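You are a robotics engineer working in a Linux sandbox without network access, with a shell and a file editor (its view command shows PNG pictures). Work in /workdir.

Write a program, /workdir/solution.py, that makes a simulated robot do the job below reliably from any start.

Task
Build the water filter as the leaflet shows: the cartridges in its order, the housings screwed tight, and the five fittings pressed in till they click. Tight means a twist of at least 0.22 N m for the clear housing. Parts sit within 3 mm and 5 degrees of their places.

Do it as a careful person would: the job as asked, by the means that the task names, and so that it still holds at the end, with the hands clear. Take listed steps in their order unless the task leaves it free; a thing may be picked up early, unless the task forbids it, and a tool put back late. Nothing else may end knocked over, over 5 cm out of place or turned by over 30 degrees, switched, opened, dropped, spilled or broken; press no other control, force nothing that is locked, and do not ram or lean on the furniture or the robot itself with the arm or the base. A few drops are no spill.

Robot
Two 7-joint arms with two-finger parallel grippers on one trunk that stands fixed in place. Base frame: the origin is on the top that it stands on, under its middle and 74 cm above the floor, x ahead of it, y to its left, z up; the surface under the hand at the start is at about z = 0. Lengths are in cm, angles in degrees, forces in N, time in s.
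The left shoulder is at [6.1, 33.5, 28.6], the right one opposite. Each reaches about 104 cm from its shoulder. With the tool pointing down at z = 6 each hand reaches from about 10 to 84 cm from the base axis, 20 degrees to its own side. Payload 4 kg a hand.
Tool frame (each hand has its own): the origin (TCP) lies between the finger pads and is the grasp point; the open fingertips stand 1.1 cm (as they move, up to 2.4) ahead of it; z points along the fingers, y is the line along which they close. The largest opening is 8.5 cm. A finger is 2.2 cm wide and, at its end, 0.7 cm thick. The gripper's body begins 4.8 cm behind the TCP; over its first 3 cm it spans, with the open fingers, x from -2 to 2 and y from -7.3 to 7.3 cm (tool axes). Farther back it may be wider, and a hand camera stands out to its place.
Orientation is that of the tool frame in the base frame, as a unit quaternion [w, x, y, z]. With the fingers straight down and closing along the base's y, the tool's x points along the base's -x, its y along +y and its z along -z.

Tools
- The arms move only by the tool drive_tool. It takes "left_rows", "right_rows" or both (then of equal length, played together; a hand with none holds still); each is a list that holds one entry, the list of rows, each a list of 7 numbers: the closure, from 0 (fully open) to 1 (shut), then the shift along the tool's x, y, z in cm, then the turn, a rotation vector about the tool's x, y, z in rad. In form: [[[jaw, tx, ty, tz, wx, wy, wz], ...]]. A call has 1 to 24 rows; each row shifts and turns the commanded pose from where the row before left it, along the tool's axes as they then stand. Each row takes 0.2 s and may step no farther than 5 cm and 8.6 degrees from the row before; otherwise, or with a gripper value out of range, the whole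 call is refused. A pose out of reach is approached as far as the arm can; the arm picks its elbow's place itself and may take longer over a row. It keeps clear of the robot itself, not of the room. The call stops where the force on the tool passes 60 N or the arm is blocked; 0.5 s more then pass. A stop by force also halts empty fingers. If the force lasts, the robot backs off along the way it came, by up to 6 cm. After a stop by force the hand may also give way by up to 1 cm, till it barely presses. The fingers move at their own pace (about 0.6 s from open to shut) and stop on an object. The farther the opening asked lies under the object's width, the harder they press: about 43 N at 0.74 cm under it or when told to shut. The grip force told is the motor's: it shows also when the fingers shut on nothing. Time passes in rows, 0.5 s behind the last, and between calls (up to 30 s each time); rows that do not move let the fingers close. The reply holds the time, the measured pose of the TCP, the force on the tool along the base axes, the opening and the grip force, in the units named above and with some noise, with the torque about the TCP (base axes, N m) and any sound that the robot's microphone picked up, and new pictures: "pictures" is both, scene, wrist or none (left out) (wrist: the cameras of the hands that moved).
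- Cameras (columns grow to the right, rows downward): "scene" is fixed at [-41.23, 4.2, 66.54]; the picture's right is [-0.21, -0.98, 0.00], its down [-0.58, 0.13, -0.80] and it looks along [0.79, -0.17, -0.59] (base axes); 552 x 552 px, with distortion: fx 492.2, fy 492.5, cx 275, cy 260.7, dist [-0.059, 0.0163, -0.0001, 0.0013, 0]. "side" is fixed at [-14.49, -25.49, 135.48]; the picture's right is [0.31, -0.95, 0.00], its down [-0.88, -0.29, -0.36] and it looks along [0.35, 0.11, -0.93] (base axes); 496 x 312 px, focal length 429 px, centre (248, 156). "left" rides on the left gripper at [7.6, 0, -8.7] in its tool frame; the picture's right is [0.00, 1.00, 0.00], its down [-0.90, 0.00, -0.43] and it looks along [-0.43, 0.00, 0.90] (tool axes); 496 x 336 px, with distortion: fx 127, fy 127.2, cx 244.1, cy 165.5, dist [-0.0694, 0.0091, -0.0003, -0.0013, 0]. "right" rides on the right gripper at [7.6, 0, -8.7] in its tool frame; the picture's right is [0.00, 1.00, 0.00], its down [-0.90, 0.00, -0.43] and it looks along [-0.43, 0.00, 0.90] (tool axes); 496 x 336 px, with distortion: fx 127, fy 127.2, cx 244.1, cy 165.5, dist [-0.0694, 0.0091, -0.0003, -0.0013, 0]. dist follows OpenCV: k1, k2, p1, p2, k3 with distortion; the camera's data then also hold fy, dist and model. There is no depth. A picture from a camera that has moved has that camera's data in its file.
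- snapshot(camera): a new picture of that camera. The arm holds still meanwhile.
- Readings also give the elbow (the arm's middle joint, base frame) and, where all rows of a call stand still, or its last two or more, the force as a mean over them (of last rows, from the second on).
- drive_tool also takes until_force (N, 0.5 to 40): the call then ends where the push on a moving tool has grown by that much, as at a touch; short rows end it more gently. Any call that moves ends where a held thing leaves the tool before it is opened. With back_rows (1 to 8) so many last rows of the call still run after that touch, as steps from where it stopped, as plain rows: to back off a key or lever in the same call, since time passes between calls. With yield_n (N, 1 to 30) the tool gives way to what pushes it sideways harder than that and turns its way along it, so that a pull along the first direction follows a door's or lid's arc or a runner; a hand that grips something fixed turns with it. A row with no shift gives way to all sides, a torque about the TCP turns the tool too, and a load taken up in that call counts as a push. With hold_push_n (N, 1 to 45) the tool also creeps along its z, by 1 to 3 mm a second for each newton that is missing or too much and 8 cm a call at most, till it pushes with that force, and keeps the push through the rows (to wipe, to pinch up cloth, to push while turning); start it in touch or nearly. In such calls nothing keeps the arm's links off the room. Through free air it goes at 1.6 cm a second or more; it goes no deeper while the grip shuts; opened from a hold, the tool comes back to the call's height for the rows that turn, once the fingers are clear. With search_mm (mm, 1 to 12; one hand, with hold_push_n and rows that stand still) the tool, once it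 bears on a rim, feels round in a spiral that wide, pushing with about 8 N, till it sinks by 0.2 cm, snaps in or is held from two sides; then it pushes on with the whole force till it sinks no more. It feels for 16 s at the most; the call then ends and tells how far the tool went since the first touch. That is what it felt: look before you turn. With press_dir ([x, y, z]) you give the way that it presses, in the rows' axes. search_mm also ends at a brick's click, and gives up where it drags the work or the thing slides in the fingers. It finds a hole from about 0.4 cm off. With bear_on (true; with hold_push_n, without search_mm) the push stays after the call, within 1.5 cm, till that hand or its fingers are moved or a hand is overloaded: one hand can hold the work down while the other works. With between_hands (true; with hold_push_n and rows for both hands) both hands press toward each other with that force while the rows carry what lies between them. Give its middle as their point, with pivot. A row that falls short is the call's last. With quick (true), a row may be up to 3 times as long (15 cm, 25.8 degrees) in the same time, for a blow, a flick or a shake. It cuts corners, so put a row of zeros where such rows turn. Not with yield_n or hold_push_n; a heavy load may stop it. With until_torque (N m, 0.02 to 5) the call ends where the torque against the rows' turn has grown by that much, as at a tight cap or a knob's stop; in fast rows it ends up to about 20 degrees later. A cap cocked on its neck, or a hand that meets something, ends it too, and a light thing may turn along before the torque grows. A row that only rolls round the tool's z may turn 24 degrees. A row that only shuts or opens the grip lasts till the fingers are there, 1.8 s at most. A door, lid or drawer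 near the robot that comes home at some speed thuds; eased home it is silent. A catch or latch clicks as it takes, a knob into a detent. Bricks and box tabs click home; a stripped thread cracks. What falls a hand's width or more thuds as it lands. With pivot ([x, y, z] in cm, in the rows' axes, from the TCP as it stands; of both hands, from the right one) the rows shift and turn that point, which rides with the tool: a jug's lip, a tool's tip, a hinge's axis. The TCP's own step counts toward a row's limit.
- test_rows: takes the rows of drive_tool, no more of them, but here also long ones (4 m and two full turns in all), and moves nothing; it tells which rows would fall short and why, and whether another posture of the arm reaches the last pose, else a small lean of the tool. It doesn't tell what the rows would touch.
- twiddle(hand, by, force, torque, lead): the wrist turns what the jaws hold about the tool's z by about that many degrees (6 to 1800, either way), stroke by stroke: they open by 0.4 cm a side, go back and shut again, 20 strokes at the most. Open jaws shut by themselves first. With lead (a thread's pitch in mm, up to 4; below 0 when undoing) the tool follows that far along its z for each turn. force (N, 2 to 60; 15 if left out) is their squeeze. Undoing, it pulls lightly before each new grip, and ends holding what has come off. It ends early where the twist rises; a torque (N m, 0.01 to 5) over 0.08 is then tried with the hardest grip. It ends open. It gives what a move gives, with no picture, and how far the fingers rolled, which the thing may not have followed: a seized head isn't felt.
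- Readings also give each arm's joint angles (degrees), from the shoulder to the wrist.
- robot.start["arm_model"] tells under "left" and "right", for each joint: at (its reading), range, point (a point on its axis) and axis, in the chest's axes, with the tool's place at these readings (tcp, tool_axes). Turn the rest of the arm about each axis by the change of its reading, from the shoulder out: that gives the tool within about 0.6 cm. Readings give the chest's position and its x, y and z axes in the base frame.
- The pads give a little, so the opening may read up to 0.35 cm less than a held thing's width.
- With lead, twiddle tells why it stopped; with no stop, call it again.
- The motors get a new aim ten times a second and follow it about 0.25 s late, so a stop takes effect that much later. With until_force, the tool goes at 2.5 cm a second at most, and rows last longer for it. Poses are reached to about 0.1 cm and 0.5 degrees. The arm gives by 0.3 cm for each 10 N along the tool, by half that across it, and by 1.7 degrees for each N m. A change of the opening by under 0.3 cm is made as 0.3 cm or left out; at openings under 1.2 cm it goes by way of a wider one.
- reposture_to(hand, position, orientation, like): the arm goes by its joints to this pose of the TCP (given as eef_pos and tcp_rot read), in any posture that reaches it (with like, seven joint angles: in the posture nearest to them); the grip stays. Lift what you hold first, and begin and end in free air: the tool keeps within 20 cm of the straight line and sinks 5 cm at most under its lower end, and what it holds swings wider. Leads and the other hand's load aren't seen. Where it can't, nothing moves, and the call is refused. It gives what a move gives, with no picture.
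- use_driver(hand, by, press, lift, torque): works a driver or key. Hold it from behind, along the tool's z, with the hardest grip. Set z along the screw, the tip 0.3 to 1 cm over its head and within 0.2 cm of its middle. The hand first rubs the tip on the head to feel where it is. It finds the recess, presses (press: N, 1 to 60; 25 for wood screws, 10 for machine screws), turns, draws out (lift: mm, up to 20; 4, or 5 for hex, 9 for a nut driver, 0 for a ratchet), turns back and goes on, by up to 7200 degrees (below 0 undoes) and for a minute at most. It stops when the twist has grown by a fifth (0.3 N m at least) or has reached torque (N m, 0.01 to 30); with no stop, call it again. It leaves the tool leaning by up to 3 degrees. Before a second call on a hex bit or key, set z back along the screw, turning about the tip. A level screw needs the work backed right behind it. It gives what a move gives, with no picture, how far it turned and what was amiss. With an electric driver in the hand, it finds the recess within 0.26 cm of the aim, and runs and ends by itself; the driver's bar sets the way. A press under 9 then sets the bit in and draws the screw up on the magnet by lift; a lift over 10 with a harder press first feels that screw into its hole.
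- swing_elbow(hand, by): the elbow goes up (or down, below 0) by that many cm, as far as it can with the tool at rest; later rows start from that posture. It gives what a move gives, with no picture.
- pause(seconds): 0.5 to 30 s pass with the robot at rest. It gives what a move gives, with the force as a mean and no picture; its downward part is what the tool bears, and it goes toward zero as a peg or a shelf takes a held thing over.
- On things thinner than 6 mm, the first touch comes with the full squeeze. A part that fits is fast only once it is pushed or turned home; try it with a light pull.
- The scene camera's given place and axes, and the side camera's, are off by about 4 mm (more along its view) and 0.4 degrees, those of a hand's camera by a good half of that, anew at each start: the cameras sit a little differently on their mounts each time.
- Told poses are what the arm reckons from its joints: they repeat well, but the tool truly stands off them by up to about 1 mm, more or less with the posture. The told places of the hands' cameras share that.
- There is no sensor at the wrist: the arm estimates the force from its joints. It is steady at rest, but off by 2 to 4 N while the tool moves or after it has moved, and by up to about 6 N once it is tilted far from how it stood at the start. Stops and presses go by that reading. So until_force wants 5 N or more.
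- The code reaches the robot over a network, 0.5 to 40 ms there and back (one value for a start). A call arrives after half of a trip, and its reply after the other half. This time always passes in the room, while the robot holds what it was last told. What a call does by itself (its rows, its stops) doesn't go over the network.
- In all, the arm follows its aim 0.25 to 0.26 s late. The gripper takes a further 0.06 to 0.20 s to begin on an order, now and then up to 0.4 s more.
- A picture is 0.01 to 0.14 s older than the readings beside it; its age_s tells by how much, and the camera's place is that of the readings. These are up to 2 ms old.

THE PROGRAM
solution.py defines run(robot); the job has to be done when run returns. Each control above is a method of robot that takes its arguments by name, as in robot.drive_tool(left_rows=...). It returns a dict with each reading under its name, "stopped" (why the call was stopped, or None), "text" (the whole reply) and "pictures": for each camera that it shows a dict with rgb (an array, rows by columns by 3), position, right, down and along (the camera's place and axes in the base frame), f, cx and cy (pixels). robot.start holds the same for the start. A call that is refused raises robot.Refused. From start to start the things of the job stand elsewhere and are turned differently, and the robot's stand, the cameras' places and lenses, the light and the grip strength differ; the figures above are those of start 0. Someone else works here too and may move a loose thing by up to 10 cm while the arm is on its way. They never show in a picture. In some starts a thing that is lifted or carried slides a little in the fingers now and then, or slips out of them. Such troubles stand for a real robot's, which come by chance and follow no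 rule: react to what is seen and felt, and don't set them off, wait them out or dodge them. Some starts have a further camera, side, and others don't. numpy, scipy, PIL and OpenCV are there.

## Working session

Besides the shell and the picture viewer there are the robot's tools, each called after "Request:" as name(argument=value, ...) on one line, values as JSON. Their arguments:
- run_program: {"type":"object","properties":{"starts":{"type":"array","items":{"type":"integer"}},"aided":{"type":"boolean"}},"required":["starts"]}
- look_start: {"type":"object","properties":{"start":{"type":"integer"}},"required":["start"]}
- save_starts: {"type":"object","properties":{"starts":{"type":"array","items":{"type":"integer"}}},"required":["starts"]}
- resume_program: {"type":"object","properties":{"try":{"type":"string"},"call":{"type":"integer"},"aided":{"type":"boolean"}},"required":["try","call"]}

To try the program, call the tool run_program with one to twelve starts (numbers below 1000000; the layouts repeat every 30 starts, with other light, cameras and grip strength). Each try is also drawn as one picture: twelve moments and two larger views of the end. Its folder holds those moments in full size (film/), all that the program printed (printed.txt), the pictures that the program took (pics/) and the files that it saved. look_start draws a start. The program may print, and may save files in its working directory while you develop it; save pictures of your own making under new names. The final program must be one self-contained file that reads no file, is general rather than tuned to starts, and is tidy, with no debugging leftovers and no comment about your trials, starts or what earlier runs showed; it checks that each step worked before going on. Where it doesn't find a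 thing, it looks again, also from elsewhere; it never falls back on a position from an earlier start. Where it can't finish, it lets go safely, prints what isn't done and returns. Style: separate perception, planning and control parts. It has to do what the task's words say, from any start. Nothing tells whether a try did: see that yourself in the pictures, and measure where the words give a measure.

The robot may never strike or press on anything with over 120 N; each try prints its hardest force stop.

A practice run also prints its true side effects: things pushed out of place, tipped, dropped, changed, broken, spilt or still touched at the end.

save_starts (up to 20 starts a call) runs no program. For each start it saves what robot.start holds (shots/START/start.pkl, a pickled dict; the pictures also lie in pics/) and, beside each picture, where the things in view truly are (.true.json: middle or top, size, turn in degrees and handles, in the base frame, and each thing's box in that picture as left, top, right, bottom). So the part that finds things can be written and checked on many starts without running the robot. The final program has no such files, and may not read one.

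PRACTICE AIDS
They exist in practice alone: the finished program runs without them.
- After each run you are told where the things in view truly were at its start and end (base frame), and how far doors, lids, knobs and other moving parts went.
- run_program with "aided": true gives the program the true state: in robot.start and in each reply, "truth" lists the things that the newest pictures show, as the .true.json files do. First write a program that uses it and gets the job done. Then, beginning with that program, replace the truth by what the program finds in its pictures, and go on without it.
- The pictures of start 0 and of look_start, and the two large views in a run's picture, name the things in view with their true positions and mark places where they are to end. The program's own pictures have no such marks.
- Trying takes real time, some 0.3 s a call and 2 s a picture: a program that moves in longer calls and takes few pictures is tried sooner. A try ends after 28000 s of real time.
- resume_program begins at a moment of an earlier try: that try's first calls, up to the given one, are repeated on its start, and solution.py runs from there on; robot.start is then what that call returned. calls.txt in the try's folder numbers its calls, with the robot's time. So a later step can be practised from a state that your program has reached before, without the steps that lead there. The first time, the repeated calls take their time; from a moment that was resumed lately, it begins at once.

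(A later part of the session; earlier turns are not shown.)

```bash
cd /workdir/dev; cat src/j_builder.py
```

```text
# ======================================================================================
# Control: building
# ======================================================================================

class Builder:
    """Takes the parts to their seats, makes them fast and checks them."""

    ROUNDS = 16
    TOUCH, MOST_PUSH, TIGHT = 7.0, 52.0, 0.42

    def __init__(self, rig, pilot, scout, world):
        self.rig, self.pilot, self.scout, self.world = rig, pilot, scout, world
        self.current, self.widths, self.clicks_before, self.pressed_along = None, {}, 0, np.zeros(3)

    def install(self, seat):
        """Works on one seat till its part is fast. After a mishap it clears up and goes on from what it finds."""
        for arm in self.rig.arms.values():
            arm.dead_ends.clear()
        self.clicks_before, lost = self.rig.clicks, False
        for _ in range(self.ROUNDS):
            try:
                self.clear_up(seat)
                if lost and seat.doubted:
                    self.scout.look_again(seat)
                if seat.covers and seat.covers.thing is None:
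                    self.install(seat.covers)
                    if seat.covers.thing is None:
                        return
                if seat.thing is None:
                    self.bring(seat)
                if seat.thing is not None:
                    self.fasten(seat)
                    seat.done = True
                    return
            except (Trouble, ValueError, IndexError) as trouble:
                print(f"{seat.name}: {trouble}")
                self.current, lost = None if isinstance(trouble, NoWay) else self.current, isinstance(trouble, Lost)
                isinstance(trouble, Trouble) or print(__import__("traceback").format_exc()[-500:])  #DBG

    def clear_up(self, seat=None):
        """Frees the hands: what they still hold is put down on the bench, and what they lost is looked for."""
        rig, pilot = self.rig, self.pilot
        for hand, thing in pilot.held.items():
            if thing is not None and self.holding(hand):
                rig.shift(hand, stance_of(self.world, replace(thing, at=pilot.held_pose(hand))).rise * EZ)
                try:
                    self.put_aside(hand)
                except NoWay as trouble:
                    print(f"the {thing.kind} stays in the hand: {trouble}")
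            elif thing is not None:
                thing.at, pilot.held[hand] = pilot.held_pose(hand), None
                pilot.bumps.clear()
                rig.shift(hand, 5 * EZ)
                if seat and seat.kind == thing.kind and norm((thing.at - self.world.pose_of(seat, 0))[:2, 3]) < 3:
                    seat.thing, thing.built = thing, True
                    self.inspect(seat, least=0.2)
                else:
                    self.scout.look_for(thing)
        while pilot.bumps:
            self.scout.look_around(pilot.bumps.pop())

    def finish(self):
        """Leaves the hands empty and away from the work. What finds no better place is lowered where it is."""
        try:
            self.clear_up()
        finally:
            for hand in HANDS:
                if self.pilot.held[hand] is not None:
                    self.rig.shift(hand, (0.2 - self.rig.tip_height(hand)) * EZ, step=0.4, until_force=self.TOUCH)
                    self.let_go(hand, self.widths[hand])
                self.pilot.make_room(hand, moved(self.world.manifold, self.world.assembly().balls()), 10.0)

    def holding(self, hand):
        return abs(self.rig.opening(hand) - self.widths[hand]) < min(0.5, 0.6 * self.widths[hand])

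    # ---- taking a part

    def choose(self, seat):
        """The loose part that is easiest to bring to the seat, and its move if it has one.

        A part that is already under way comes first.
        """
        world = self.world
        if not world.loose(seat.kind):
            self.scout.survey()
        things = [self.current] if self.current in world.loose(seat.kind) else world.loose(seat.kind)
        if not things:
            raise Lost("it can't be found")
        for direct_only in (True, False):
            offers = [(plan_move(self.rig.arms, world, thing, seat, direct_only), thing) for thing in things]
            offers = [offer for offer in offers if offer[0]]
            if offers:
                move, self.current = min(offers, key=lambda offer: offer[0].costs[0])
                return self.current, move
        self.current = None
        return min(things, key=lambda thing: thing.tries), None

    def bring(self, seat):
        """Takes a part to its seat, or to a stop-over on the way there, or first out of a corner."""
        if not any(self.pilot.held.values()):
            thing, move = self.choose(seat)
            thing.tries += 1
            if move is None or thing.tries > 2:
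                self.scout.locate(thing, least=2)
                return thing.tries > 1 and self.drag(thing)
            move, thing.tries = self.take(thing, seat, move), 0
            if move.stopover:
                return self.put_down(move.hand, [move.stopover])
        self.insert(max(HANDS, key=lambda hand: self.pilot.held[hand] is not None), seat)

    def drag(self, thing):
        """Draws a part that the fingers can't get round toward the open, with their shut tips on its top."""
        rig = self.rig
        for start, end in strokes(self.world.solids(without=[thing]) + [self.world.posts], thing):
            stances = [Stance(pose(point), 0.0, 2.0) for point in (start + 0.8 * EZ, start, end)]
            try:
                hand = self.reach_for(thing, fingertips(), stances)[0]
            except NoWay:
                continue
            rig.shift(hand, -1.4 * EZ, step=0.12, until_force=self.TOUCH)
            LOG(f"    drag from {start} to {end} tips {rig.tip_height(hand):.2f} force {rig.force(hand)}")  #DBG
            rig.shift(hand, end - start - 0.15 * EZ, step=0.4, until_force=20)
            rig.shift(hand, 3 * EZ)
            thing.at, thing.tries = shifted(thing.at, 0.6 * (end - start)), 0
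            return self.scout.locate(thing, least=2)
        self.scout.look_for(thing)
        raise Trouble("no grip is free")

    def take(self, thing, seat, move):
        """Measures a part from close by and grips it. Gives the move as it stands after these looks."""
        rig, pilot = self.rig, self.pilot
        thing.eyes.append(apply(way_out(thing.at @ move.tools[0], move.widths[0]), CAMERA_AT))
        views, doubted = self.scout.locate(thing, (move.hand,), opening=move.openings[0]), False
        for _ in range(4):
            move, planned = plan_move(rig.arms, self.world, thing, seat), thing.at
            if move is None:
                raise Trouble("no grip is free")
            tools = planned @ move.tools
            tails = np.stack([tools, shifted(tools, stance_of(self.world, thing).rise * EZ)], 1)
            k = self.come_before(move.hand, tools, move.costs, move.widths, move.openings, tails)
            views = views[-2:] + [pilot.view(move.hand)]
            if not (self.scout.measure(thing, views) and self.scout.still_there(thing, views[-1]) or doubted):
                views, doubted = self.scout.locate(thing, least=2), True
                continue
            if thing.kind != "tap" and (thing.kind not in FACES or lean(planned) > 10 * DEG):
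                thing.at = thing.at @ spun(heading((inverse(thing.at) @ planned)[:3, 0]))
            if norm(apply(thing.at, thing.shape.hull) - apply(planned, thing.shape.hull)).max() < 0.5:
                LOG(f"    take {thing.kind} {move.hand} cost {move.costs[k]:.1f} pitch {np.degrees(np.arccos(-move.tools[k][2, 2])):.0f} width {move.widths[k]} open {move.openings[k]:.1f} via {move.stopover and move.stopover.at[:3, 3]}")  #DBG
                self.close_in(move.hand, thing.at @ move.tools[k])
                if thing.kind == "seal":
                    deeper = 0.4 if thing.tries < 2 else 0.7
                    rig.shift(move.hand, deeper * rig.tool(move.hand)[:3, 2], step=0.1, until_force=5)
                self.grasp(move.hand, thing, move.tools[k], move.widths[k])
                self.lift(move.hand, stance_of(self.world, thing).rise)
                return move
        raise Trouble("the part's place stays unsure")

    def come_before(self, hand, tools, costs, widths, openings, tails):
        """Brings the open hand before the best of these tool poses and tells which that is."""
        k = self.pilot.go(hand, way_out(tools, widths), costs, tails, openings[0])
        if abs(self.rig.opening(hand) - openings[k]) > 0.15:
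            self.rig.grip(hand, openings[k])
        return k

    def close_in(self, hand, goal):
        """Moves along the fingers to the goal; backs out if they meet something on the way."""
        rig, start = self.rig, self.rig.tool(hand)
        depth = (goal - start)[:3, 3] @ goal[:3, 2]
        rig.line(hand, goal @ pose((0.3 - depth) * EZ))
        for short, step in ((1.2, 0.5), (0.0, 0.25)):
            if rig.line(hand, goal @ pose(-short * EZ), step=step, until_force=self.TOUCH + 1)["stopped"]:
                break
        if norm((rig.tool(hand) - goal)[:3, 3]) > 0.3:
            rig.line(hand, start)
            rig.arms[hand].dead_ends.append(rig.arms[hand].wrist(goal[None]))
            raise Trouble("the fingers met something")

    def grasp(self, hand, thing, grip, width):
        """Closes the fingers. The pads set the part square between them; the rest is as it was measured."""
        rig = self.rig
        self.widths[hand] = width
        rig.grip(hand, 0.0)
        LOG(f"    grasp width {rig.opening(hand):.2f} of {width:.2f} error {(inverse(thing.at @ grip) @ rig.tool(hand))[:3, 3]} force {rig.force(hand)} grip {rig.state[hand + '_grip_force']}")  #DBG
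        if not self.holding(hand):
            self.let_go(hand, width)
            raise Lost("the grip missed")
        offset = inverse(rig.tool(hand)) @ thing.at @ grip
        squared = pose(offset[:3, 3] * [1, 0, 1], about(EY, to_rotvec(offset[:3, :3])[1]))
        self.pilot.held[hand], self.pilot.in_hand[hand] = thing, squared @ inverse(grip)
        thing.built = False

    def lift(self, hand, height):
        reply = self.rig.shift(hand, height * EZ, step=1.2)
        if reply["stopped"] or not self.holding(hand):
            raise Trouble("the part slipped as it was lifted")

    def let_go(self, hand, width, opening=None):
        """Opens the fingers and draws them back. What they held stays where it is."""
        rig, thing = self.rig, self.pilot.held[hand]
        if thing is not None:
            thing.at, self.pilot.held[hand] = self.pilot.held_pose(hand), None
        rig.grip(hand, opening or width + 1.0)
        rig.line(hand, way_out(rig.tool(hand), width), step=1.5)

    # ---- setting a part down

    def carry(self, hand, stance):
        """Takes the held part to just over a stance, turned about its axis as suits the arm."""
        rig, width = self.rig, self.widths[hand]
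        spins = np.arange(30) * 12 * DEG
        tools = np.tile(spun(spins) @ inverse(self.pilot.in_hand[hand]), (2, 1, 1, 1))
        grips = Grips(tools, np.outer([0, 5], np.ones(30)), np.full(2, width), width + np.array([1.6, 0.8]))
        solids = self.pilot.solids(hand)
        for raised in (0, 0.15, 0.3, 0.55, 1.0, 1.5, 2.2):
            higher = replace(stance, at=shifted(stance.at, raised * EZ), tilt=np.pi)
            costs = stance_costs(rig.arms[hand], solids, grips, higher)
            if np.isfinite(costs).any():
                break
        costs = costs + facing_cost(stance.faces, spins)
        order = np.argsort(costs.min(0))[:min(16, np.isfinite(costs.min(0)).sum())]
        if not len(order):
            raise NoWay("the hand has no room there")
        tools = stance.at @ tools[0, order]
        k = self.pilot.go(hand, shifted(tools, stance.rise * EZ), costs.min(0)[order], tools[:, None])
        return grips.openings[costs[:, order[k]].argmin()]

    def sink(self, hand, height, floor, step=0.2, aside=np.zeros(3)):
        """Lowers the held part's origin to a height, as far as the fingertips allow. Tells whether it touched.

        The force reading is unsteady, so an early touch counts only when it comes twice at one height.
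        """
        rig = self.rig
        drop = min(self.pilot.held_pose(hand)[2, 3] - height, rig.tip_height(hand) - floor)
        if drop < 0.03:
            return False
        goal, short = shifted(rig.tool(hand), aside - drop * EZ), np.inf
        for _ in range(4):
            stopped = rig.line(hand, goal, step=step, until_force=self.TOUCH)["stopped"]
            if not self.holding(hand):
                raise Trouble("the part slipped out")
            before, short = short, (rig.tool(hand) - goal)[2, 3]
            if not stopped or short < 0.45 or before - short < 0.12:
                break
        return bool(stopped)

    def put_down(self, hand, stances):
        """Sets the held part on the bench in the first of these stances that the arm can get to."""
        thing = self.pilot.held[hand]
        for stance in stances:
            try:
                opening = self.carry(hand, stance)
            except NoWay:
                continue
            self.check_grip(hand, self.pilot.view(hand))
            self.rig.line(hand, self.squared_up(hand, shifted(stance.at, 3.0 * EZ)))
            low = apply(stance.at, thing.shape.hull)[:, 2].min()
            if not self.sink(hand, stance.at[2, 3] + 0.6, stance.floor, 0.5):
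                self.sink(hand, stance.at[2, 3] - low - 0.3, stance.floor)
            self.let_go(hand, self.widths[hand], opening)
            thing.at = shifted(thing.at, -apply(thing.at, thing.shape.hull)[:, 2].min() * EZ)
            return
        raise NoWay("there is no place to put it down")

    def put_aside(self, hand):
        thing = replace(self.pilot.held[hand], at=self.pilot.held_pose(hand))
        self.put_down(hand, (stance for rest in rests_on_the_way(thing.kind) for stance in
                             stopovers(self.world, self.pilot.solids(), [self.rig.arms[hand]], thing, rest, 6)))

    def squared_up(self, hand, at):
        """The tool's pose that puts the held part's origin and axis on those of a pose, with the least turn."""
        now = self.pilot.held_pose(hand)
        return pose(at[:3, 3], swing(now[:3, 2], at[:3, 2]) @ now[:3, :3]) @ inverse(self.pilot.in_hand[hand])

    def check_grip(self, hand, view):
        """Finds in the hand's own picture whether the part has slid or swung between the pads."""
        pilot, tool, shape = self.pilot, self.rig.tool(hand), self.pilot.held[hand].shape
        pads = apply(tool, (tip_reach(self.widths[hand]) - 0.6) * EZ)
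        at = pilot.held_pose(hand)
        sideways = 0.2 * (pilot.held[hand].kind == "knob")
        same, support = fit(shape, at, [view], [0, sideways, 0, 0, 0, 0], tool[:3, :3], pads, (2, 1.5))
        slid, better = same, support
< truncated lines 282-313 >
...ose(hand)[:3, 3]
        bottom = fitting.home + 0.3 if seat.kind in PORTS else fitting.release - 0.3
        rig.line(hand, self.squared_up(hand, pose(mouth + (fitting.entry + 1.4) * EZ)))
        for height in (fitting.entry + 0.9, fitting.entry + 0.4):
            self.sink(hand, height, fitting.fingers, 0.5, (mouth - foot()) * [1, 1, 0])
        LOG(f"    lined up {(foot() - mouth)} lean {np.degrees(lean(self.pilot.held_pose(hand))):.1f}")  #DBG
        aside, chances = (mouth - foot()) * [1, 1, 0], Chances(mouth)
        inside = fitting.home + 0.5 if seat.kind in PORTS else max(fitting.entry - 0.45, fitting.release + 0.2)
        for tries_left in (3, 2, 1, 0):
            touched = self.sink(hand, max(fitting.entry - 0.8, bottom), fitting.fingers, 0.15, aside)
            LOG(f"    entered {touched} {(foot() - mouth)} force {rig.force(hand)}")  #DBG
            held_up = touched or rig.tip_height(hand) > fitting.fingers + 0.2
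            if not held_up or foot()[2] < inside + 0.25 * (seat.kind in PORTS and not touched):
                break
            if not tries_left:
                raise Trouble("it doesn't find the way onto its seat")
            self.feel_for_mouth(hand, seat, chances)
            aside = np.zeros(3)
        if seat.kind not in PORTS:
            aside = (self.world.pose_of(seat, 0.0)[:3, 3] - mouth) * (fitting.mouth is TUBE_END)
            self.sink(hand, fitting.release + 0.6, fitting.fingers, 0.45, aside)
        touched = self.sink(hand, bottom, fitting.fingers)
        LOG(f"    down {foot() - self.world.pose_of(seat, 0.0)[:3, 3]} force {rig.force(hand)} tips {rig.tip_height(hand):.2f}")  #DBG
        if foot()[2] > (min(fitting.release + 0.8, fitting.drop) if touched else fitting.drop):
            raise Trouble("it doesn't go down onto its seat")

    def feel_for_mouth(self, hand, seat, chances):
        """The part bears on a rim. It feels round for the way in, but hops on a tube, which would sway along."""
        rig, foot = self.rig, lambda: self.pilot.held_pose(hand)[:3, 3]
        if FITS[seat.kind].mouth is not TUBE_END:
            rig.stand(hand, 3, hold_push_n=10, search_mm=4, press_dir=(-rig.tool(hand)[2, :3]).tolist())
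            if norm((foot() - chances.centre)[:2]) > (1.0 if seat.kind in PORTS else 0.6):
                raise Trouble("it has slid off its seat")
            return
        drift, level = np.zeros(3), foot()[2]
        chances.rule_out(foot())
        rig.shift(hand, 0.7 * EZ)
        origin, aim = shifted(rig.tool(hand), -foot()), foot()
        for _ in range(25):
            here, there = aim * [1, 1, 0], chances.likeliest() - drift
            hop = [aim] + [place + (level + height) * EZ for place, height in (
                (here, 0.45), (here, 0.45), (there, 0.45), (there, 0.2), (there, 0.0), (there, -0.15), (there, -0.3))]
            stopped, aim = rig.drive(hand, shifted(origin, np.array(hop)))["stopped"], hop[-1]
            LOG(f"    hop {_} aim {(there - chances.centre)[:2]} landed {(foot() - chances.centre)} force {rig.force(hand)[2]}")  #DBG
            if stopped or not self.holding(hand):
                raise Trouble("the part slipped on the tube's end")
            if foot()[2] < level - 0.15:
                return
            chances.rule_out(foot())
            drift += 0.3 * ((foot() - there) * [1, 1, 0] - drift)
            level = foot()[2]

    # ---- making a part fast

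    def fasten(self, seat):
        if seat.kind == "housing":
            self.screw(seat)
        elif seat.kind in PORTS:
            self.click_in(seat)
        elif seat.kind == "seal":
            self.push_seal(seat)
        else:
            self.inspect(seat)

    def push_seal(self, seat):
        """Presses a seal down its socket, each time across the last press, till the fingers find it home."""
        if abs(np.sin(lean(seat.thing.at))) > 5 * DEG:
            self.level_seal(seat)
            self.inspect(seat)
        home = any(self.press(seat) < 0.28 for _ in range(4))
        self.inspect(seat)
        if not home:
            raise Trouble("it doesn't go home")

    def level_seal(self, seat):
        """Pushes the high side of a seal that hangs askew down to the level of its low side."""
        rig, axis = self.rig, self.world.pose_of(seat, 0.0)[:3, 3]
        crown = apply(seat.thing.at, seat.thing.shape.a) + 0.25 * EZ
        high = crown[crown[:, 2].argmax()]
        stances = [Stance(pose(axis + z * EZ, about(EZ, heading(high - axis))), 0.0, 0.0)
                   for z in (high[2] + 0.5, crown[:, 2].min() - 0.1)]
        seat.thing.at = self.world.pose_of(seat, seat.thing.centre[2])
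        hand, grip, width = self.reach_for(seat.thing, pokes(), stances)
        start = rig.tool(hand)
        rig.line(hand, stances[1].at @ grip, step=0.12, until_force=38)
        rig.line(hand, start)
        rig.line(hand, way_out(start, width), step=1.5)

    def inspect(self, seat, views=(), least=0.1):
        """Checks in pictures that the part is on its seat. If it isn't, it counts as loose again."""
        thing, axis = seat.thing, self.world.pose_of(seat, 0.0)[:2, 3]
        seated, seen = self.scout.confirm(seat, list(views), least)
        if seated:
            return
        if seen and norm(thing.at[:2, 3] - axis) < 0.8 and not plan_move(self.rig.arms, self.world, thing, seat):
            raise Trouble("it sits askew")
        seat.thing, seat.done, seat.doubted, thing.built = None, False, True, False
        if not seen:
            self.scout.look_for(thing)
        raise Trouble(f"the {seat.kind} isn't on its seat")

    def click_in(self, seat):
        """Turns a fitting as the leaflet shows and presses it till it clicks."""
        if seat.kind in FACES:
            self.face(seat)
        if self.rig.clicks == self.clicks_before:
            self.press(seat)
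        self.inspect(seat)
        if self.rig.clicks == self.clicks_before:
            raise Trouble("no click was heard")

    def reach_for(self, thing, grips, stances, extra=0.0):
        """Brings a hand round a part, or onto it, in a grip that suits all these stances of the part."""
        offers = []
        for hand in HANDS:
            solids = self.world.solids(without=[thing]) + [Balls(self.rig.arms[other(hand)].column, 0.5)]
            costs = extra + np.max([stance_costs(self.rig.arms[hand], solids, grips, stance) for stance in stances], 0)
            trip = 0.03 * norm(self.rig.tool(hand)[:3, 3] - thing.centre)
            offers.append((costs.min(initial=np.inf) + trip, hand, costs))
        least, hand, costs = min(offers, key=lambda offer: offer[0])
        if not np.isfinite(least):
            raise NoWay("no hand has room there")
        g, a = np.unravel_index(np.argsort(costs, None)[:min(20, np.isfinite(costs).sum())], costs.shape)
        tails = np.stack([stance.at @ grips.tools[g, a] for stance in stances], 1)
        k = self.come_before(hand, tails[:, 0], costs[g, a], grips.widths[g], grips.openings[g], tails)
        self.close_in(hand, tails[k, 0])
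        return hand, grips.tools[g[k], a[k]], grips.widths[g[k]]

    def face(self, seat):
        """Turns a fitting that stands loose in its port till it faces as the leaflet shows."""
        rig, world, thing, faces, fitting = self.rig, self.world, seat.thing, FACES[seat.kind], FITS[seat.kind]
        for _ in range(6):
            views = self.scout.pair(apply(thing.at, min(thing.shape.hull[:, 2].max(), 8.0) * EZ), 14)
            self.inspect(seat, views)
            thing.at = facing(seat.kind, thing.at, views)
            angle = -wrap(faces * world.spin_of(thing)) / faces
            LOG(f"    face {seat.kind} off by {np.degrees(angle):.1f}")  #DBG
            if rig.clicks > self.clicks_before:
                return
            if seat.kind == "tap" and abs(angle) < 15 * DEG and self.square_spout(seat) or abs(angle) < 1.8 * DEG:
                return
            start = Stance(world.pose_of(seat, fitting.home + 0.15) @ spun(world.spin_of(thing)), fitting.fingers, 0.0)
            grips = shortlist(grips_of(seat.kind), start, start)
            for share in (1, 0.6, 0.35, 0.2):
                stances = [replace(start, at=start.at @ spun(a))
                           for a in np.linspace(0, share * angle, 2 + int(abs(share * angle) / (25 * DEG)))]
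                try:
                    hand, grip, width = self.reach_for(thing, grips, stances)
                except NoWay:
                    continue
                self.grasp(hand, replace(thing, at=start.at), grip, width)
                turn = start.at @ spun(np.linspace(0, share * angle, 12)) @ inverse(start.at)
                rig.drive(hand, resample(turn @ rig.tool(hand)))
                thing.at = self.pilot.held_pose(hand)
                self.let_go(hand, width)
                break

    def square_spout(self, seat):
        """Shuts the fingers on the tap's spout, which turns it square to the pads. Tells whether a hand got there."""
        stance = Stance(self.world.pose_of(seat, FITS["tap"].home + 0.15), 0.0, 0.0)
        try:
            hand, grip, width = self.reach_for(seat.thing, spout_grips(), [stance])
        except NoWay:
            return False
        self.grasp(hand, replace(seat.thing, at=stance.at), grip, width)
        self.let_go(hand, width, width + 2.5)
        seat.thing.at = stance.at
        return True

    def press(self, seat):
        """Pushes a part home with the fingertips, harder step by step. Tells how far from home they met it."""
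        rig, thing, fitting, ring = self.rig, seat.thing, FITS[seat.kind], seat.kind == "seal"
        grips = presses_of(seat.kind)
        spin = spun(self.world.spin_of(thing))
        above, home = (self.world.pose_of(seat, z) @ spin for z in (fitting.release + 0.6, fitting.home))
        again = 12 * np.abs((home @ grips.tools)[..., :3, 1] @ self.pressed_along)
        stances = [Stance(at, 0.0, 0.0) for at in (above, shifted(above if ring else home, 0.3 * EZ))]
        hand, grip, width = self.reach_for(thing, grips, stances, again)
        start, goal = rig.tool(hand), home @ grip
        self.pressed_along = start[:3, 1]
        rig.line(hand, shifted(goal, -0.3 * EZ), step=0.2, until_force=self.TOUCH)
        met, idle, most = (rig.tool(hand) - goal)[2, 3], rig.force(hand)[2], 36.0 if ring else self.MOST_PUSH
        for step in range(14):
            push, off = rig.force(hand)[2] - idle, (rig.tool(hand) - goal)[:3, 3]
            LOG(f"    press push {push:.0f} off {off} w {rig.opening(hand)} clicks {rig.clicks - self.clicks_before}")  #DBG
            spread = rig.opening(hand) - width
            arrived = off[2] < 0.08 and push > 10 and spread < 0.3 if ring else rig.clicks > self.clicks_before
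            if arrived or push > most - 3 or off[2] < -0.45 or spread > 0.55:
                break
            down, along = min(7 if ring else 11, most - push) * -EZ, rig.tool(hand)[:3, 2]
            aim = shifted(rig.tool(hand), 0.02 * (down + (down @ along) * along) - 0.7 * off * [1, 1, 0])
            wiggle = ring * (push > 10) * (-1) ** (step // 2) * 7 * DEG
            if rig.line(hand, turned(aim, about(EZ, wiggle), home[:3, 3]))["stopped"]:
                break
        rig.shift(hand, (0.04 * rig.force(hand)[2] + 0.2) * EZ)
        if ring:
            rig.grip(hand, width + 1.6)
        rig.shift(hand, max((start - rig.tool(hand))[2, 3], 0.3) * EZ)
        rig.line(hand, way_out(start, width), step=1.5)
        if ring:
            self.scout.track_manifold([self.pilot.view(hand)])
        return met

    def screw(self, seat):
        """Runs a housing down its thread and tightens it. One that doesn't get down is unscrewed and taken off."""
        rig, pilot, thing, fitting = self.rig, self.pilot, seat.thing, FITS[seat.kind]
        hand = next((hand for hand in HANDS if pilot.held[hand] is thing), None)
        if hand is None:
            stance = Stance(self.world.pose_of(seat, thing.at[2, 3]), fitting.fingers, 0.0, DEG)
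            hand, _, self.widths[hand] = self.reach_for(thing, shortlist(grips_of("housing"), stance, stance), [stance])
        width, pilot.held[hand] = self.widths[hand], None
        for _ in range(3):
            stopped = rig.call("twiddle", hand=hand, by=1200, force=25, torque=0.15, lead=3)["stopped"]
            if stopped:
                break
        tight = bool(stopped) and rig.opening(hand) > width and self.tighten(hand, width)
        if rig.opening(hand) < width / 2:
            seat.thing, thing.built, pilot.held[hand] = None, False, thing
            raise Trouble("it has left the fingers")
        rig.grip(hand, width + 0.8)
        thing.at = self.world.pose_of(seat, self.feel_level(hand, fitting.home + LID_TOP) - LID_TOP)
        high = thing.at[2, 3] > fitting.home + 0.35
        LOG(f"    housing tight {tight} foot {thing.at[2, 3]:.2f}")  #DBG
        if high and (tight or not stopped):
            rig.call("twiddle", hand=hand, by=-1300, force=45, lead=-3)
            rig.grip(hand, 0.0)
            if self.holding(hand):
                seat.thing, thing.built, pilot.held[hand] = None, False, thing
                pilot.in_hand[hand] = inverse(rig.tool(hand)) @ self.world.pose_of(seat, rig.tip_height(hand) - 9.8)
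                raise Trouble("it doesn't run down its thread")
        self.let_go(hand, width)
        if high or not tight:
            raise Trouble("it isn't down and tight")

    def feel_level(self, hand, expected):
        """Lowers the fingertips till they touch, and lifts them again. Gives the height of the touch."""
        rig = self.rig
        rig.shift(hand, (expected - 0.6 - rig.tip_height(hand)) * EZ, step=0.12, until_force=self.TOUCH)
        level = rig.tip_height(hand)
        rig.shift(hand, 0.6 * EZ)
        return level

    def tighten(self, hand, width):
        """Turns in small steps till the twist is well over what counts as tight; a push keeps the manifold still."""
        rig, arm = self.rig, self.rig.arms[hand]

        def roll(angle):
            rig.drive(hand, spun(np.linspace(0, angle, int(abs(angle) / ROW_ROLL) + 2)))
            return rig.twist(hand)

        for _ in range(4):
            spare = arm.limits[6, 1] - rig.joints(hand)[6] * np.sign(arm.axes[6].sum())
            roll(min(spare - 80 * DEG, 0) - 20 * DEG)
            idle, twists = np.mean([roll(4 * DEG) for _ in range(5)]), [0.0, 0.0]
            rig.grip(hand, 0.0)
            if not self.holding(hand):
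                break
            rig.shift(hand, -1.0 * EZ)
            while len(twists) < 14 and np.mean(twists[-3:]) < self.TIGHT:
                twists.append(roll(4 * DEG) - idle)
            LOG(f"    twists {np.array(twists[2:])} idle {idle:.2f} force {rig.force(hand)}")  #DBG
            rig.shift(hand, 1.0 * EZ, opening=width + 1.5)
            if np.mean(twists[-3:]) > 0.7 * self.TIGHT:
                return True
        return False
```

```bash
cd /workdir/dev; cat src/h_pilot.py; grep -n "^def \|^class " src/d_perception.py
```

```text
# ======================================================================================
# Control: moving about
# ======================================================================================

def other(hand):
    return HANDS[1 - HANDS.index(hand)]


class Pilot:
    """Moves the hands through free room and takes pictures."""

    def __init__(self, rig, world):
        self.rig, self.world = rig, world
        self.held = {hand: None for hand in HANDS}
        self.in_hand = {hand: np.eye(4) for hand in HANDS}
        self.bumps = []

    def solids(self, hand=None):
        """What a hand has to keep clear of, the other arm's column included but not its links."""
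        columns = [Balls(self.rig.arms[h].column, 0.5) for h in HANDS if h != hand]
        unknown = [] if self.world.surveyed or hand is None else [Block(np.eye(4), (-200, -200, 0), (200, 200, 11.5))]
        return self.world.solids(without=self.held.values()) + columns + unknown

    def surroundings(self, hand):
        body = self.rig.body(other(hand))
        links = len(Arm.LINKS)
        return self.solids(hand) + [Balls(body[1:links], 1.5), Balls(body[links:], 1.5)]

    def moving_body(self, hand, opening=None):
        """The hand and its load, in the tool's frame, with what the fingers sweep on their way to an opening."""
        narrow, wide = sorted((self.rig.opening(hand), opening or self.rig.opening(hand)))
        passed = np.linspace(narrow, wide, int((wide - narrow + 1.2) / 2), endpoint=False)
        body = np.concatenate([*map(finger_balls, passed), hand_balls(wide)])
        if self.held[hand] is None:
            return body
        return np.concatenate([body, moved(self.in_hand[hand], BULKS[self.held[hand].kind].body())])

    def plan(self, hand, goals, costs, tails=None, opening=None):
        rig = self.rig
        return find_path(rig.arms[hand], self.surroundings(hand), rig.joints(hand), rig.tool(hand),
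                         self.moving_body(hand, opening), goals, costs, tails)

    def follow(self, hand, path, opening=None):
        """Plays a path, in shorter stretches near the walls. Leaves off where the elbow goes another way."""
        arm, poses = self.rig.arms[hand], path.poses
        while len(poses) > 1:
            joints = [self.rig.joints(hand)]
            for target in poses[1:]:
                joints.append(arm.follow(joints[-1], target)[0])
            joints = np.array(joints)
            if poses is not path.poses and (arm.spare(joints).min() < DEG or
                                            link_gap(arm, self.surroundings(hand), joints).min() < 0):
                return
            room = gaps(self.world.walls(), arm.link_balls(joints), 40.0, bench=False).min(1)
            rows = max(3, np.argmin(np.r_[room > 1.5 * np.arange(len(room)) - 3, False]) - 1)
            reply = self.rig.drive(hand, poses[:rows + 1], opening)
            self.dbg = getattr(self, "dbg", []) + [(hand, poses[:rows + 1], joints[:rows + 1], self.rig.joints(hand), self.rig.joints(other(hand)))]  #DBG
            if reply["stopped"]:
                self.bumps.append(self.rig.tool(hand)[:3, 3])
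                raise Trouble(f"the {hand} arm was stopped on its way: {reply['stopped']}")
            poses = poses[rows:]

    def go(self, hand, goals, costs, tails=None, opening=None):
        """Takes the hand to the best of the goals and tells which that is."""
        rig, arm = self.rig, self.rig.arms[hand]

        def onward(q, tool):
            return find_path(arm, self.solids(hand), q, tool, self.moving_body(hand, opening), goals, costs, tails)

        wanted = arm.link_balls(arm.solve(goals[:3], np.zeros(len(goals[:3]))))[:, 2:]
        self.make_room(other(hand), np.concatenate([*wanted, *moved(goals[:3], PALM)]), 5.0)
        if abs(arm.swivel(rig.joints(hand))) > 25 * DEG:
            self.raise_elbow(hand)
        remedies = [self.clear_way, self.raise_elbow, self.clear_way, self.detour, self.clear_way, self.reposture,
                    self.detour, self.clear_way, self.reposture, self.clear_way]
        untried, fussy = iter(remedies), True
        for _ in range(len(remedies) + 3):
            path = self.plan(hand, goals, costs, tails, opening)
            if path is not None and fussy and turned_over(path.joints[-1]) > 0.5:
                fussy = False
                self.reposture(hand, goals[path.goal], onward)
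            elif path is not None:
                self.follow(hand, path, opening)
                if rig.miss(hand, goals[path.goal]) < 0.8:
                    if tails is not None:
                        self.make_room(other(hand), np.vstack(moved(tails[path.goal], self.moving_body(hand))), 2.0)
                    return path.goal
            elif not any(remedy(hand, goals[0], onward) for remedy in untried):
                break
        arm.dead_ends.append(arm.wrist(goals))
        raise NoWay(f"the {hand} hand finds no way")

    def clear_way(self, hand, goal, onward):
        """Moves the other arm away from the path that this one would take if it were alone."""
        path = onward(self.rig.joints(hand), self.rig.tool(hand))
        if path is None:
            return False
        swept = self.rig.arms[hand].body(path.joints[::2], FULL_OPENING)
        return self.make_room(other(hand), np.concatenate(swept[:, np.r_[2:len(Arm.LINKS), -18:0]]), 6.0)

    def make_room(self, hand, wanted, enough):
        """Moves an idle arm away from the balls that the other one is going to fill. Tells whether it did."""
        arm, reach = self.rig.arms[hand], 18.0
        claim = [Balls(wanted)]
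        now = gaps(claim, self.rig.body(hand)[2:], reach, bench=False).min()
        if now > enough:
            return False
        tools = resting_poses(arm)
        bodies = arm.body(arm.solve(tools, np.zeros(len(tools))), FULL_OPENING)[:, 2:]
        room = gaps(claim, bodies, reach, bench=False).min(1)
        costs = 0.8 * (reach - room) + 6 * np.maximum(enough + 2 - room, 0)
        return self.go_best(hand, tools, np.where(room > now + 1, costs, np.inf))

    def go_best(self, hand, tools, costs):
        """Goes to a good one of these poses, if there is a plain path. Tells whether it did."""
        order, costs = pick_goals(self.rig.arms[hand], self.surroundings(hand), self.rig.tool(hand),
                                  self.moving_body(hand), tools, costs, len(tools))
        for first in range(0, len(order), 20):
            path = self.plan(hand, tools[order[first:first + 20]], costs[first:first + 20])
            if path is not None:
                self.follow(hand, path)
                return True
        return False

    def way_points(self, hand, goal):
        """Free poses from which a goal might be reached, high ones near it first."""
        arm = self.rig.arms[hand]
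        height, inward, yaw = grid((17, 26), (0, 9, 18), np.arange(4) * np.pi / 2)
        homeward = unit((arm.shoulder - goal[:3, 3]) * [1, 1, 0])
        near = goal[:3, 3] * [1, 1, 0] + np.outer(height, EZ) + np.outer(inward, homeward)
        tools = np.concatenate([pose(near, tool_rotation(yaw + yaw_and_tilt(goal)[0])), resting_poses(arm)])
        order, _ = pick_goals(arm, self.solids(hand), goal, self.moving_body(hand), tools, np.zeros(len(tools)), 60)
        return tools[order]

    def detour(self, hand, goal, onward):
        """Goes to a pose from which there is a path to the goal, or else just backs away."""
        rig, arm = self.rig, self.rig.arms[hand]
        for tool in self.way_points(hand, goal)[::4]:
            path = find_path(arm, self.solids(hand), rig.joints(hand), rig.tool(hand), self.moving_body(hand),
                             tool[None], np.zeros(1))
            if path is not None and onward(path.joints[-1], tool) is not None:
                self.clear_way(hand, tool, lambda *_: path)
                if self.go_best(hand, tool[None], np.zeros(1)):
                    return True
        tools = resting_poses(arm)
        return self.go_best(hand, tools, np.where(norm((tools - rig.tool(hand))[:, :3, 3]) > 10, 0, np.inf))

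    def raise_elbow(self, hand, *_):
        arm, q = self.rig.arms[hand], self.rig.joints(hand)
        swept = arm.solve(np.tile(self.rig.tool(hand), (8, 1, 1)), np.linspace(arm.swivel(q), 0, 8))
        room = link_gap(arm, self.surroundings(hand), swept)
        rise = np.diff(arm.link_balls(swept[[0, -1]])[:, 5, 2])[0]
        worthwhile = rise > 1.0 and room.min() > min(1.0, room[0] - 0.1)
        if worthwhile:
            self.rig.call("swing_elbow", hand=hand, by=float(rise))
        return worthwhile

    def reposture(self, hand, goal, onward):
        """Unwinds the arm's joints in free air, into a posture from which there is a plain path to the goal."""
        rig, arm = self.rig, self.rig.arms[hand]
        tools = np.repeat(self.way_points(hand, goal), 3, 0)
        fresh = arm.solve(tools, np.resize([0, -25 * DEG, 25 * DEG], len(tools)))
        costs = np.abs(fresh - rig.joints(hand)).max(1) + strain(arm, fresh) + 0.02 * np.arange(len(tools))
        solids, body, tries = self.surroundings(hand), self.moving_body(hand), 0
        for i in np.argsort(costs):
            swept = np.linspace(rig.joints(hand), fresh[i], 40)
            room = np.minimum(link_gap(arm, solids, swept), gaps(solids, moved(arm.forward(swept), body)).min(1))
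            if (room > np.minimum(2.5, room[0] - 0.1 + 0.3 * np.arange(len(room)))).all() and tries < 15:
                tries += 1
                path = onward(arm.follow(fresh[i], tools[i])[0], tools[i])
                if path is not None and turned_over(path.joints[-1]) < 0.5:
                    return rig.turn_joints(hand, fresh[i])
        return False

    def look(self, target, distance, hands=HANDS, earlier=(), yaw=None, opening=None):
        """Brings a hand's camera to a point and takes a picture."""
        tools, costs = looking_poses(self.solids(), target, distance, earlier, yaw)
        offers = []
        for hand in hands:
            order, each = pick_goals(self.rig.arms[hand], self.solids(hand), self.rig.tool(hand),
                                     self.moving_body(hand, opening), tools, costs)
            if len(order):
                trip = 0.03 * norm(self.rig.tool(hand)[:3, 3] - target)
                offers.append((each.min() + trip, hand, tools[order], each))
        if not offers:
            raise NoWay("no camera can be brought there")
        _, hand, goals, each = min(offers, key=lambda offer: offer[0])
        self.go(hand, goals, each, opening=opening)
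        return self.view(hand)

    def view(self, hand):
        thing = self.held[hand]
        load = None if thing is None else moved(self.held_pose(hand), BULKS[thing.kind].balls())
        return self.rig.view(hand, load=load)

    def held_pose(self, hand):
        return self.rig.tool(hand) @ self.in_hand[hand]
5:def ramp(x, low, high):
9:def sample(image, pixels):
18:class View:
117:def measure_edges(shape, at, view, reach):
148:def motion_rows(points, gradients, frame):
154:def nudge(frame, step):
158:def robust_step(rows, offsets, weights, slack, spent, reach):
168:def fit(shape, at, views, slack, axes=np.eye(3), pivot=None, reaches=(4, 3, 2, 1.5)):
185:def calibrate(shape, at, views, mounts):
210:class Plan:
275:def patch(feature, z, points, weight):
280:def box_points(low, high, step):
284:def frame_points(low, high, width, step):
289:def find_manifold(views):
311:def part_template(kind, rest, floor):
339:def best_views(views, point, count):
349:def likeness(shape, at, views):
367:def scored(shape, at, views, *how, **more):
373:def best_of(finds):
377:def match(kind, at, views, slack, reaches=(4, 3, 2, 1.5)):
388:def settle(kind, at, views):
393:def leaning(kind, at, views):
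399:def propped(at, views):
411:def grounded(at, views):
422:def tumble(kind, at, views, spread=1.0):
435:def search(kind, plan, floors, tries):
456:def spokes(image, view, at, z, radii, angles):
462:def dial_turn(at, view):
472:def corner_turn(at, view):
480:def facing(kind, at, views):
497:def find_racks(plan, allowed, known):
523:def find_leaflet(views, usual):
551:def cartridge_misfits(view, leaflet):
```

```bash
cd /workdir/runs/041_start89; cat printed.txt; ls; ls pics | wc -l; sed -n 120,200p calls.txt | cut -c1-200
```

```text
the seal of socket 2: the left arm was stopped on its way: stopped in row 4 (left hand): the held thing left the tool; the commanded pose is now the measured one
the seal of socket 3: it can't be found
the seal of socket 3: it can't be found
the seal of socket 3: it can't be found
the seal of socket 3: it can't be found
the seal of socket 3: it can't be found
the seal of socket 3: it can't be found
the seal of socket 3: it can't be found
the seal of socket 3: it can't be found
the seal of socket 3: it can't be found
the seal of socket 3: it can't be found
the seal of socket 3: it can't be found
the seal of socket 3: it can't be found
the seal of socket 3: it can't be found
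the seal of socket 3: it can't be found
the seal of socket 3: it can't be found
the seal of socket 3: it can't be found
Not done: the seal of socket 3, the tube of socket 1, the tube of socket 2, the tube of socket 3, the white cartridge of socket 1, the black cartridge of socket 2, the orange cartridge of socket 3, the collar of socket 1, the collar of socket 2, the collar of socket 3, the housing of socket 1, the housing of socket 2, the housing of socket 3, the plug, the gauge, the connector, the tap, the knob.
calls.txt
film
film.png
pics
printed.txt
solution.py
634
120 182.2 s snapshot
121 184.2 s drive_tool
122 184.2 s snapshot
123 185.7 s drive_tool
124 185.7 s snapshot
125 188.2 s drive_tool
126 188.2 s snapshot
127 190.8 s drive_tool
128 190.8 s snapshot
129 193.2 s drive_tool
130 193.2 s snapshot
131 196.5 s drive_tool
132 196.5 s snapshot
133 199.1 s drive_tool
134 199.1 s snapshot
135 205.9 s drive_tool
136 205.9 s snapshot
137 210.3 s drive_tool
138 210.3 s snapshot
139 215.0 s drive_tool
140 216.3 s drive_tool
141 217.6 s drive_tool
142 217.6 s snapshot
143 222.9 s drive_tool
144 225.1 s drive_tool
145 225.1 s snapshot
146 229.7 s drive_tool
147 231.4 s drive_tool
148 232.9 s drive_tool
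149 234.5 s drive_tool
150 236.2 s drive_tool
151 237.7 s drive_tool
152 237.7 s snapshot
153 244.0 s drive_tool
154 247.1 s drive_tool
155 248.1 s drive_tool
156 248.1 s snapshot
157 254.8 s drive_tool
158 258.7 s drive_tool
159 258.7 s snapshot
160 264.1 s drive_tool
161 265.8 s drive_tool
162 267.3 s drive_tool
163 268.0 s drive_tool
164 268.0 s snapshot
165 275.8 s drive_tool
166 277.1 s drive_tool
167 277.1 s snapshot
168 279.0 s drive_tool
169 279.0 s snapshot
170 280.0 s drive_tool
171 281.7 s drive_tool
172 283.2 s drive_tool
173 284.8 s drive_tool
174 285.9 s drive_tool
175 287.2 s drive_tool
176 289.3 s drive_tool
177 289.3 s snapshot
178 291.5 s drive_tool
179 291.6 s snapshot
180 292.8 s drive_tool
181 292.8 s snapshot
182 293.7 s drive_tool
183 294.6 s drive_tool
184 295.5 s drive_tool
185 297.1 s drive_tool
186 298.1 s drive_tool
187 299.3 s drive_tool
188 300.6 s drive_tool
189 301.3 s drive_tool
190 304.0 s drive_tool
191 305.5 s drive_tool
192 307.7 s drive_tool
193 308.4 s drive_tool
194 309.1 s drive_tool
195 309.8 s drive_tool
196 310.5 s drive_tool
197 311.2 s drive_tool
198 311.9 s drive_tool
199 312.6 s drive_tool
200 313.4 s drive_tool
```

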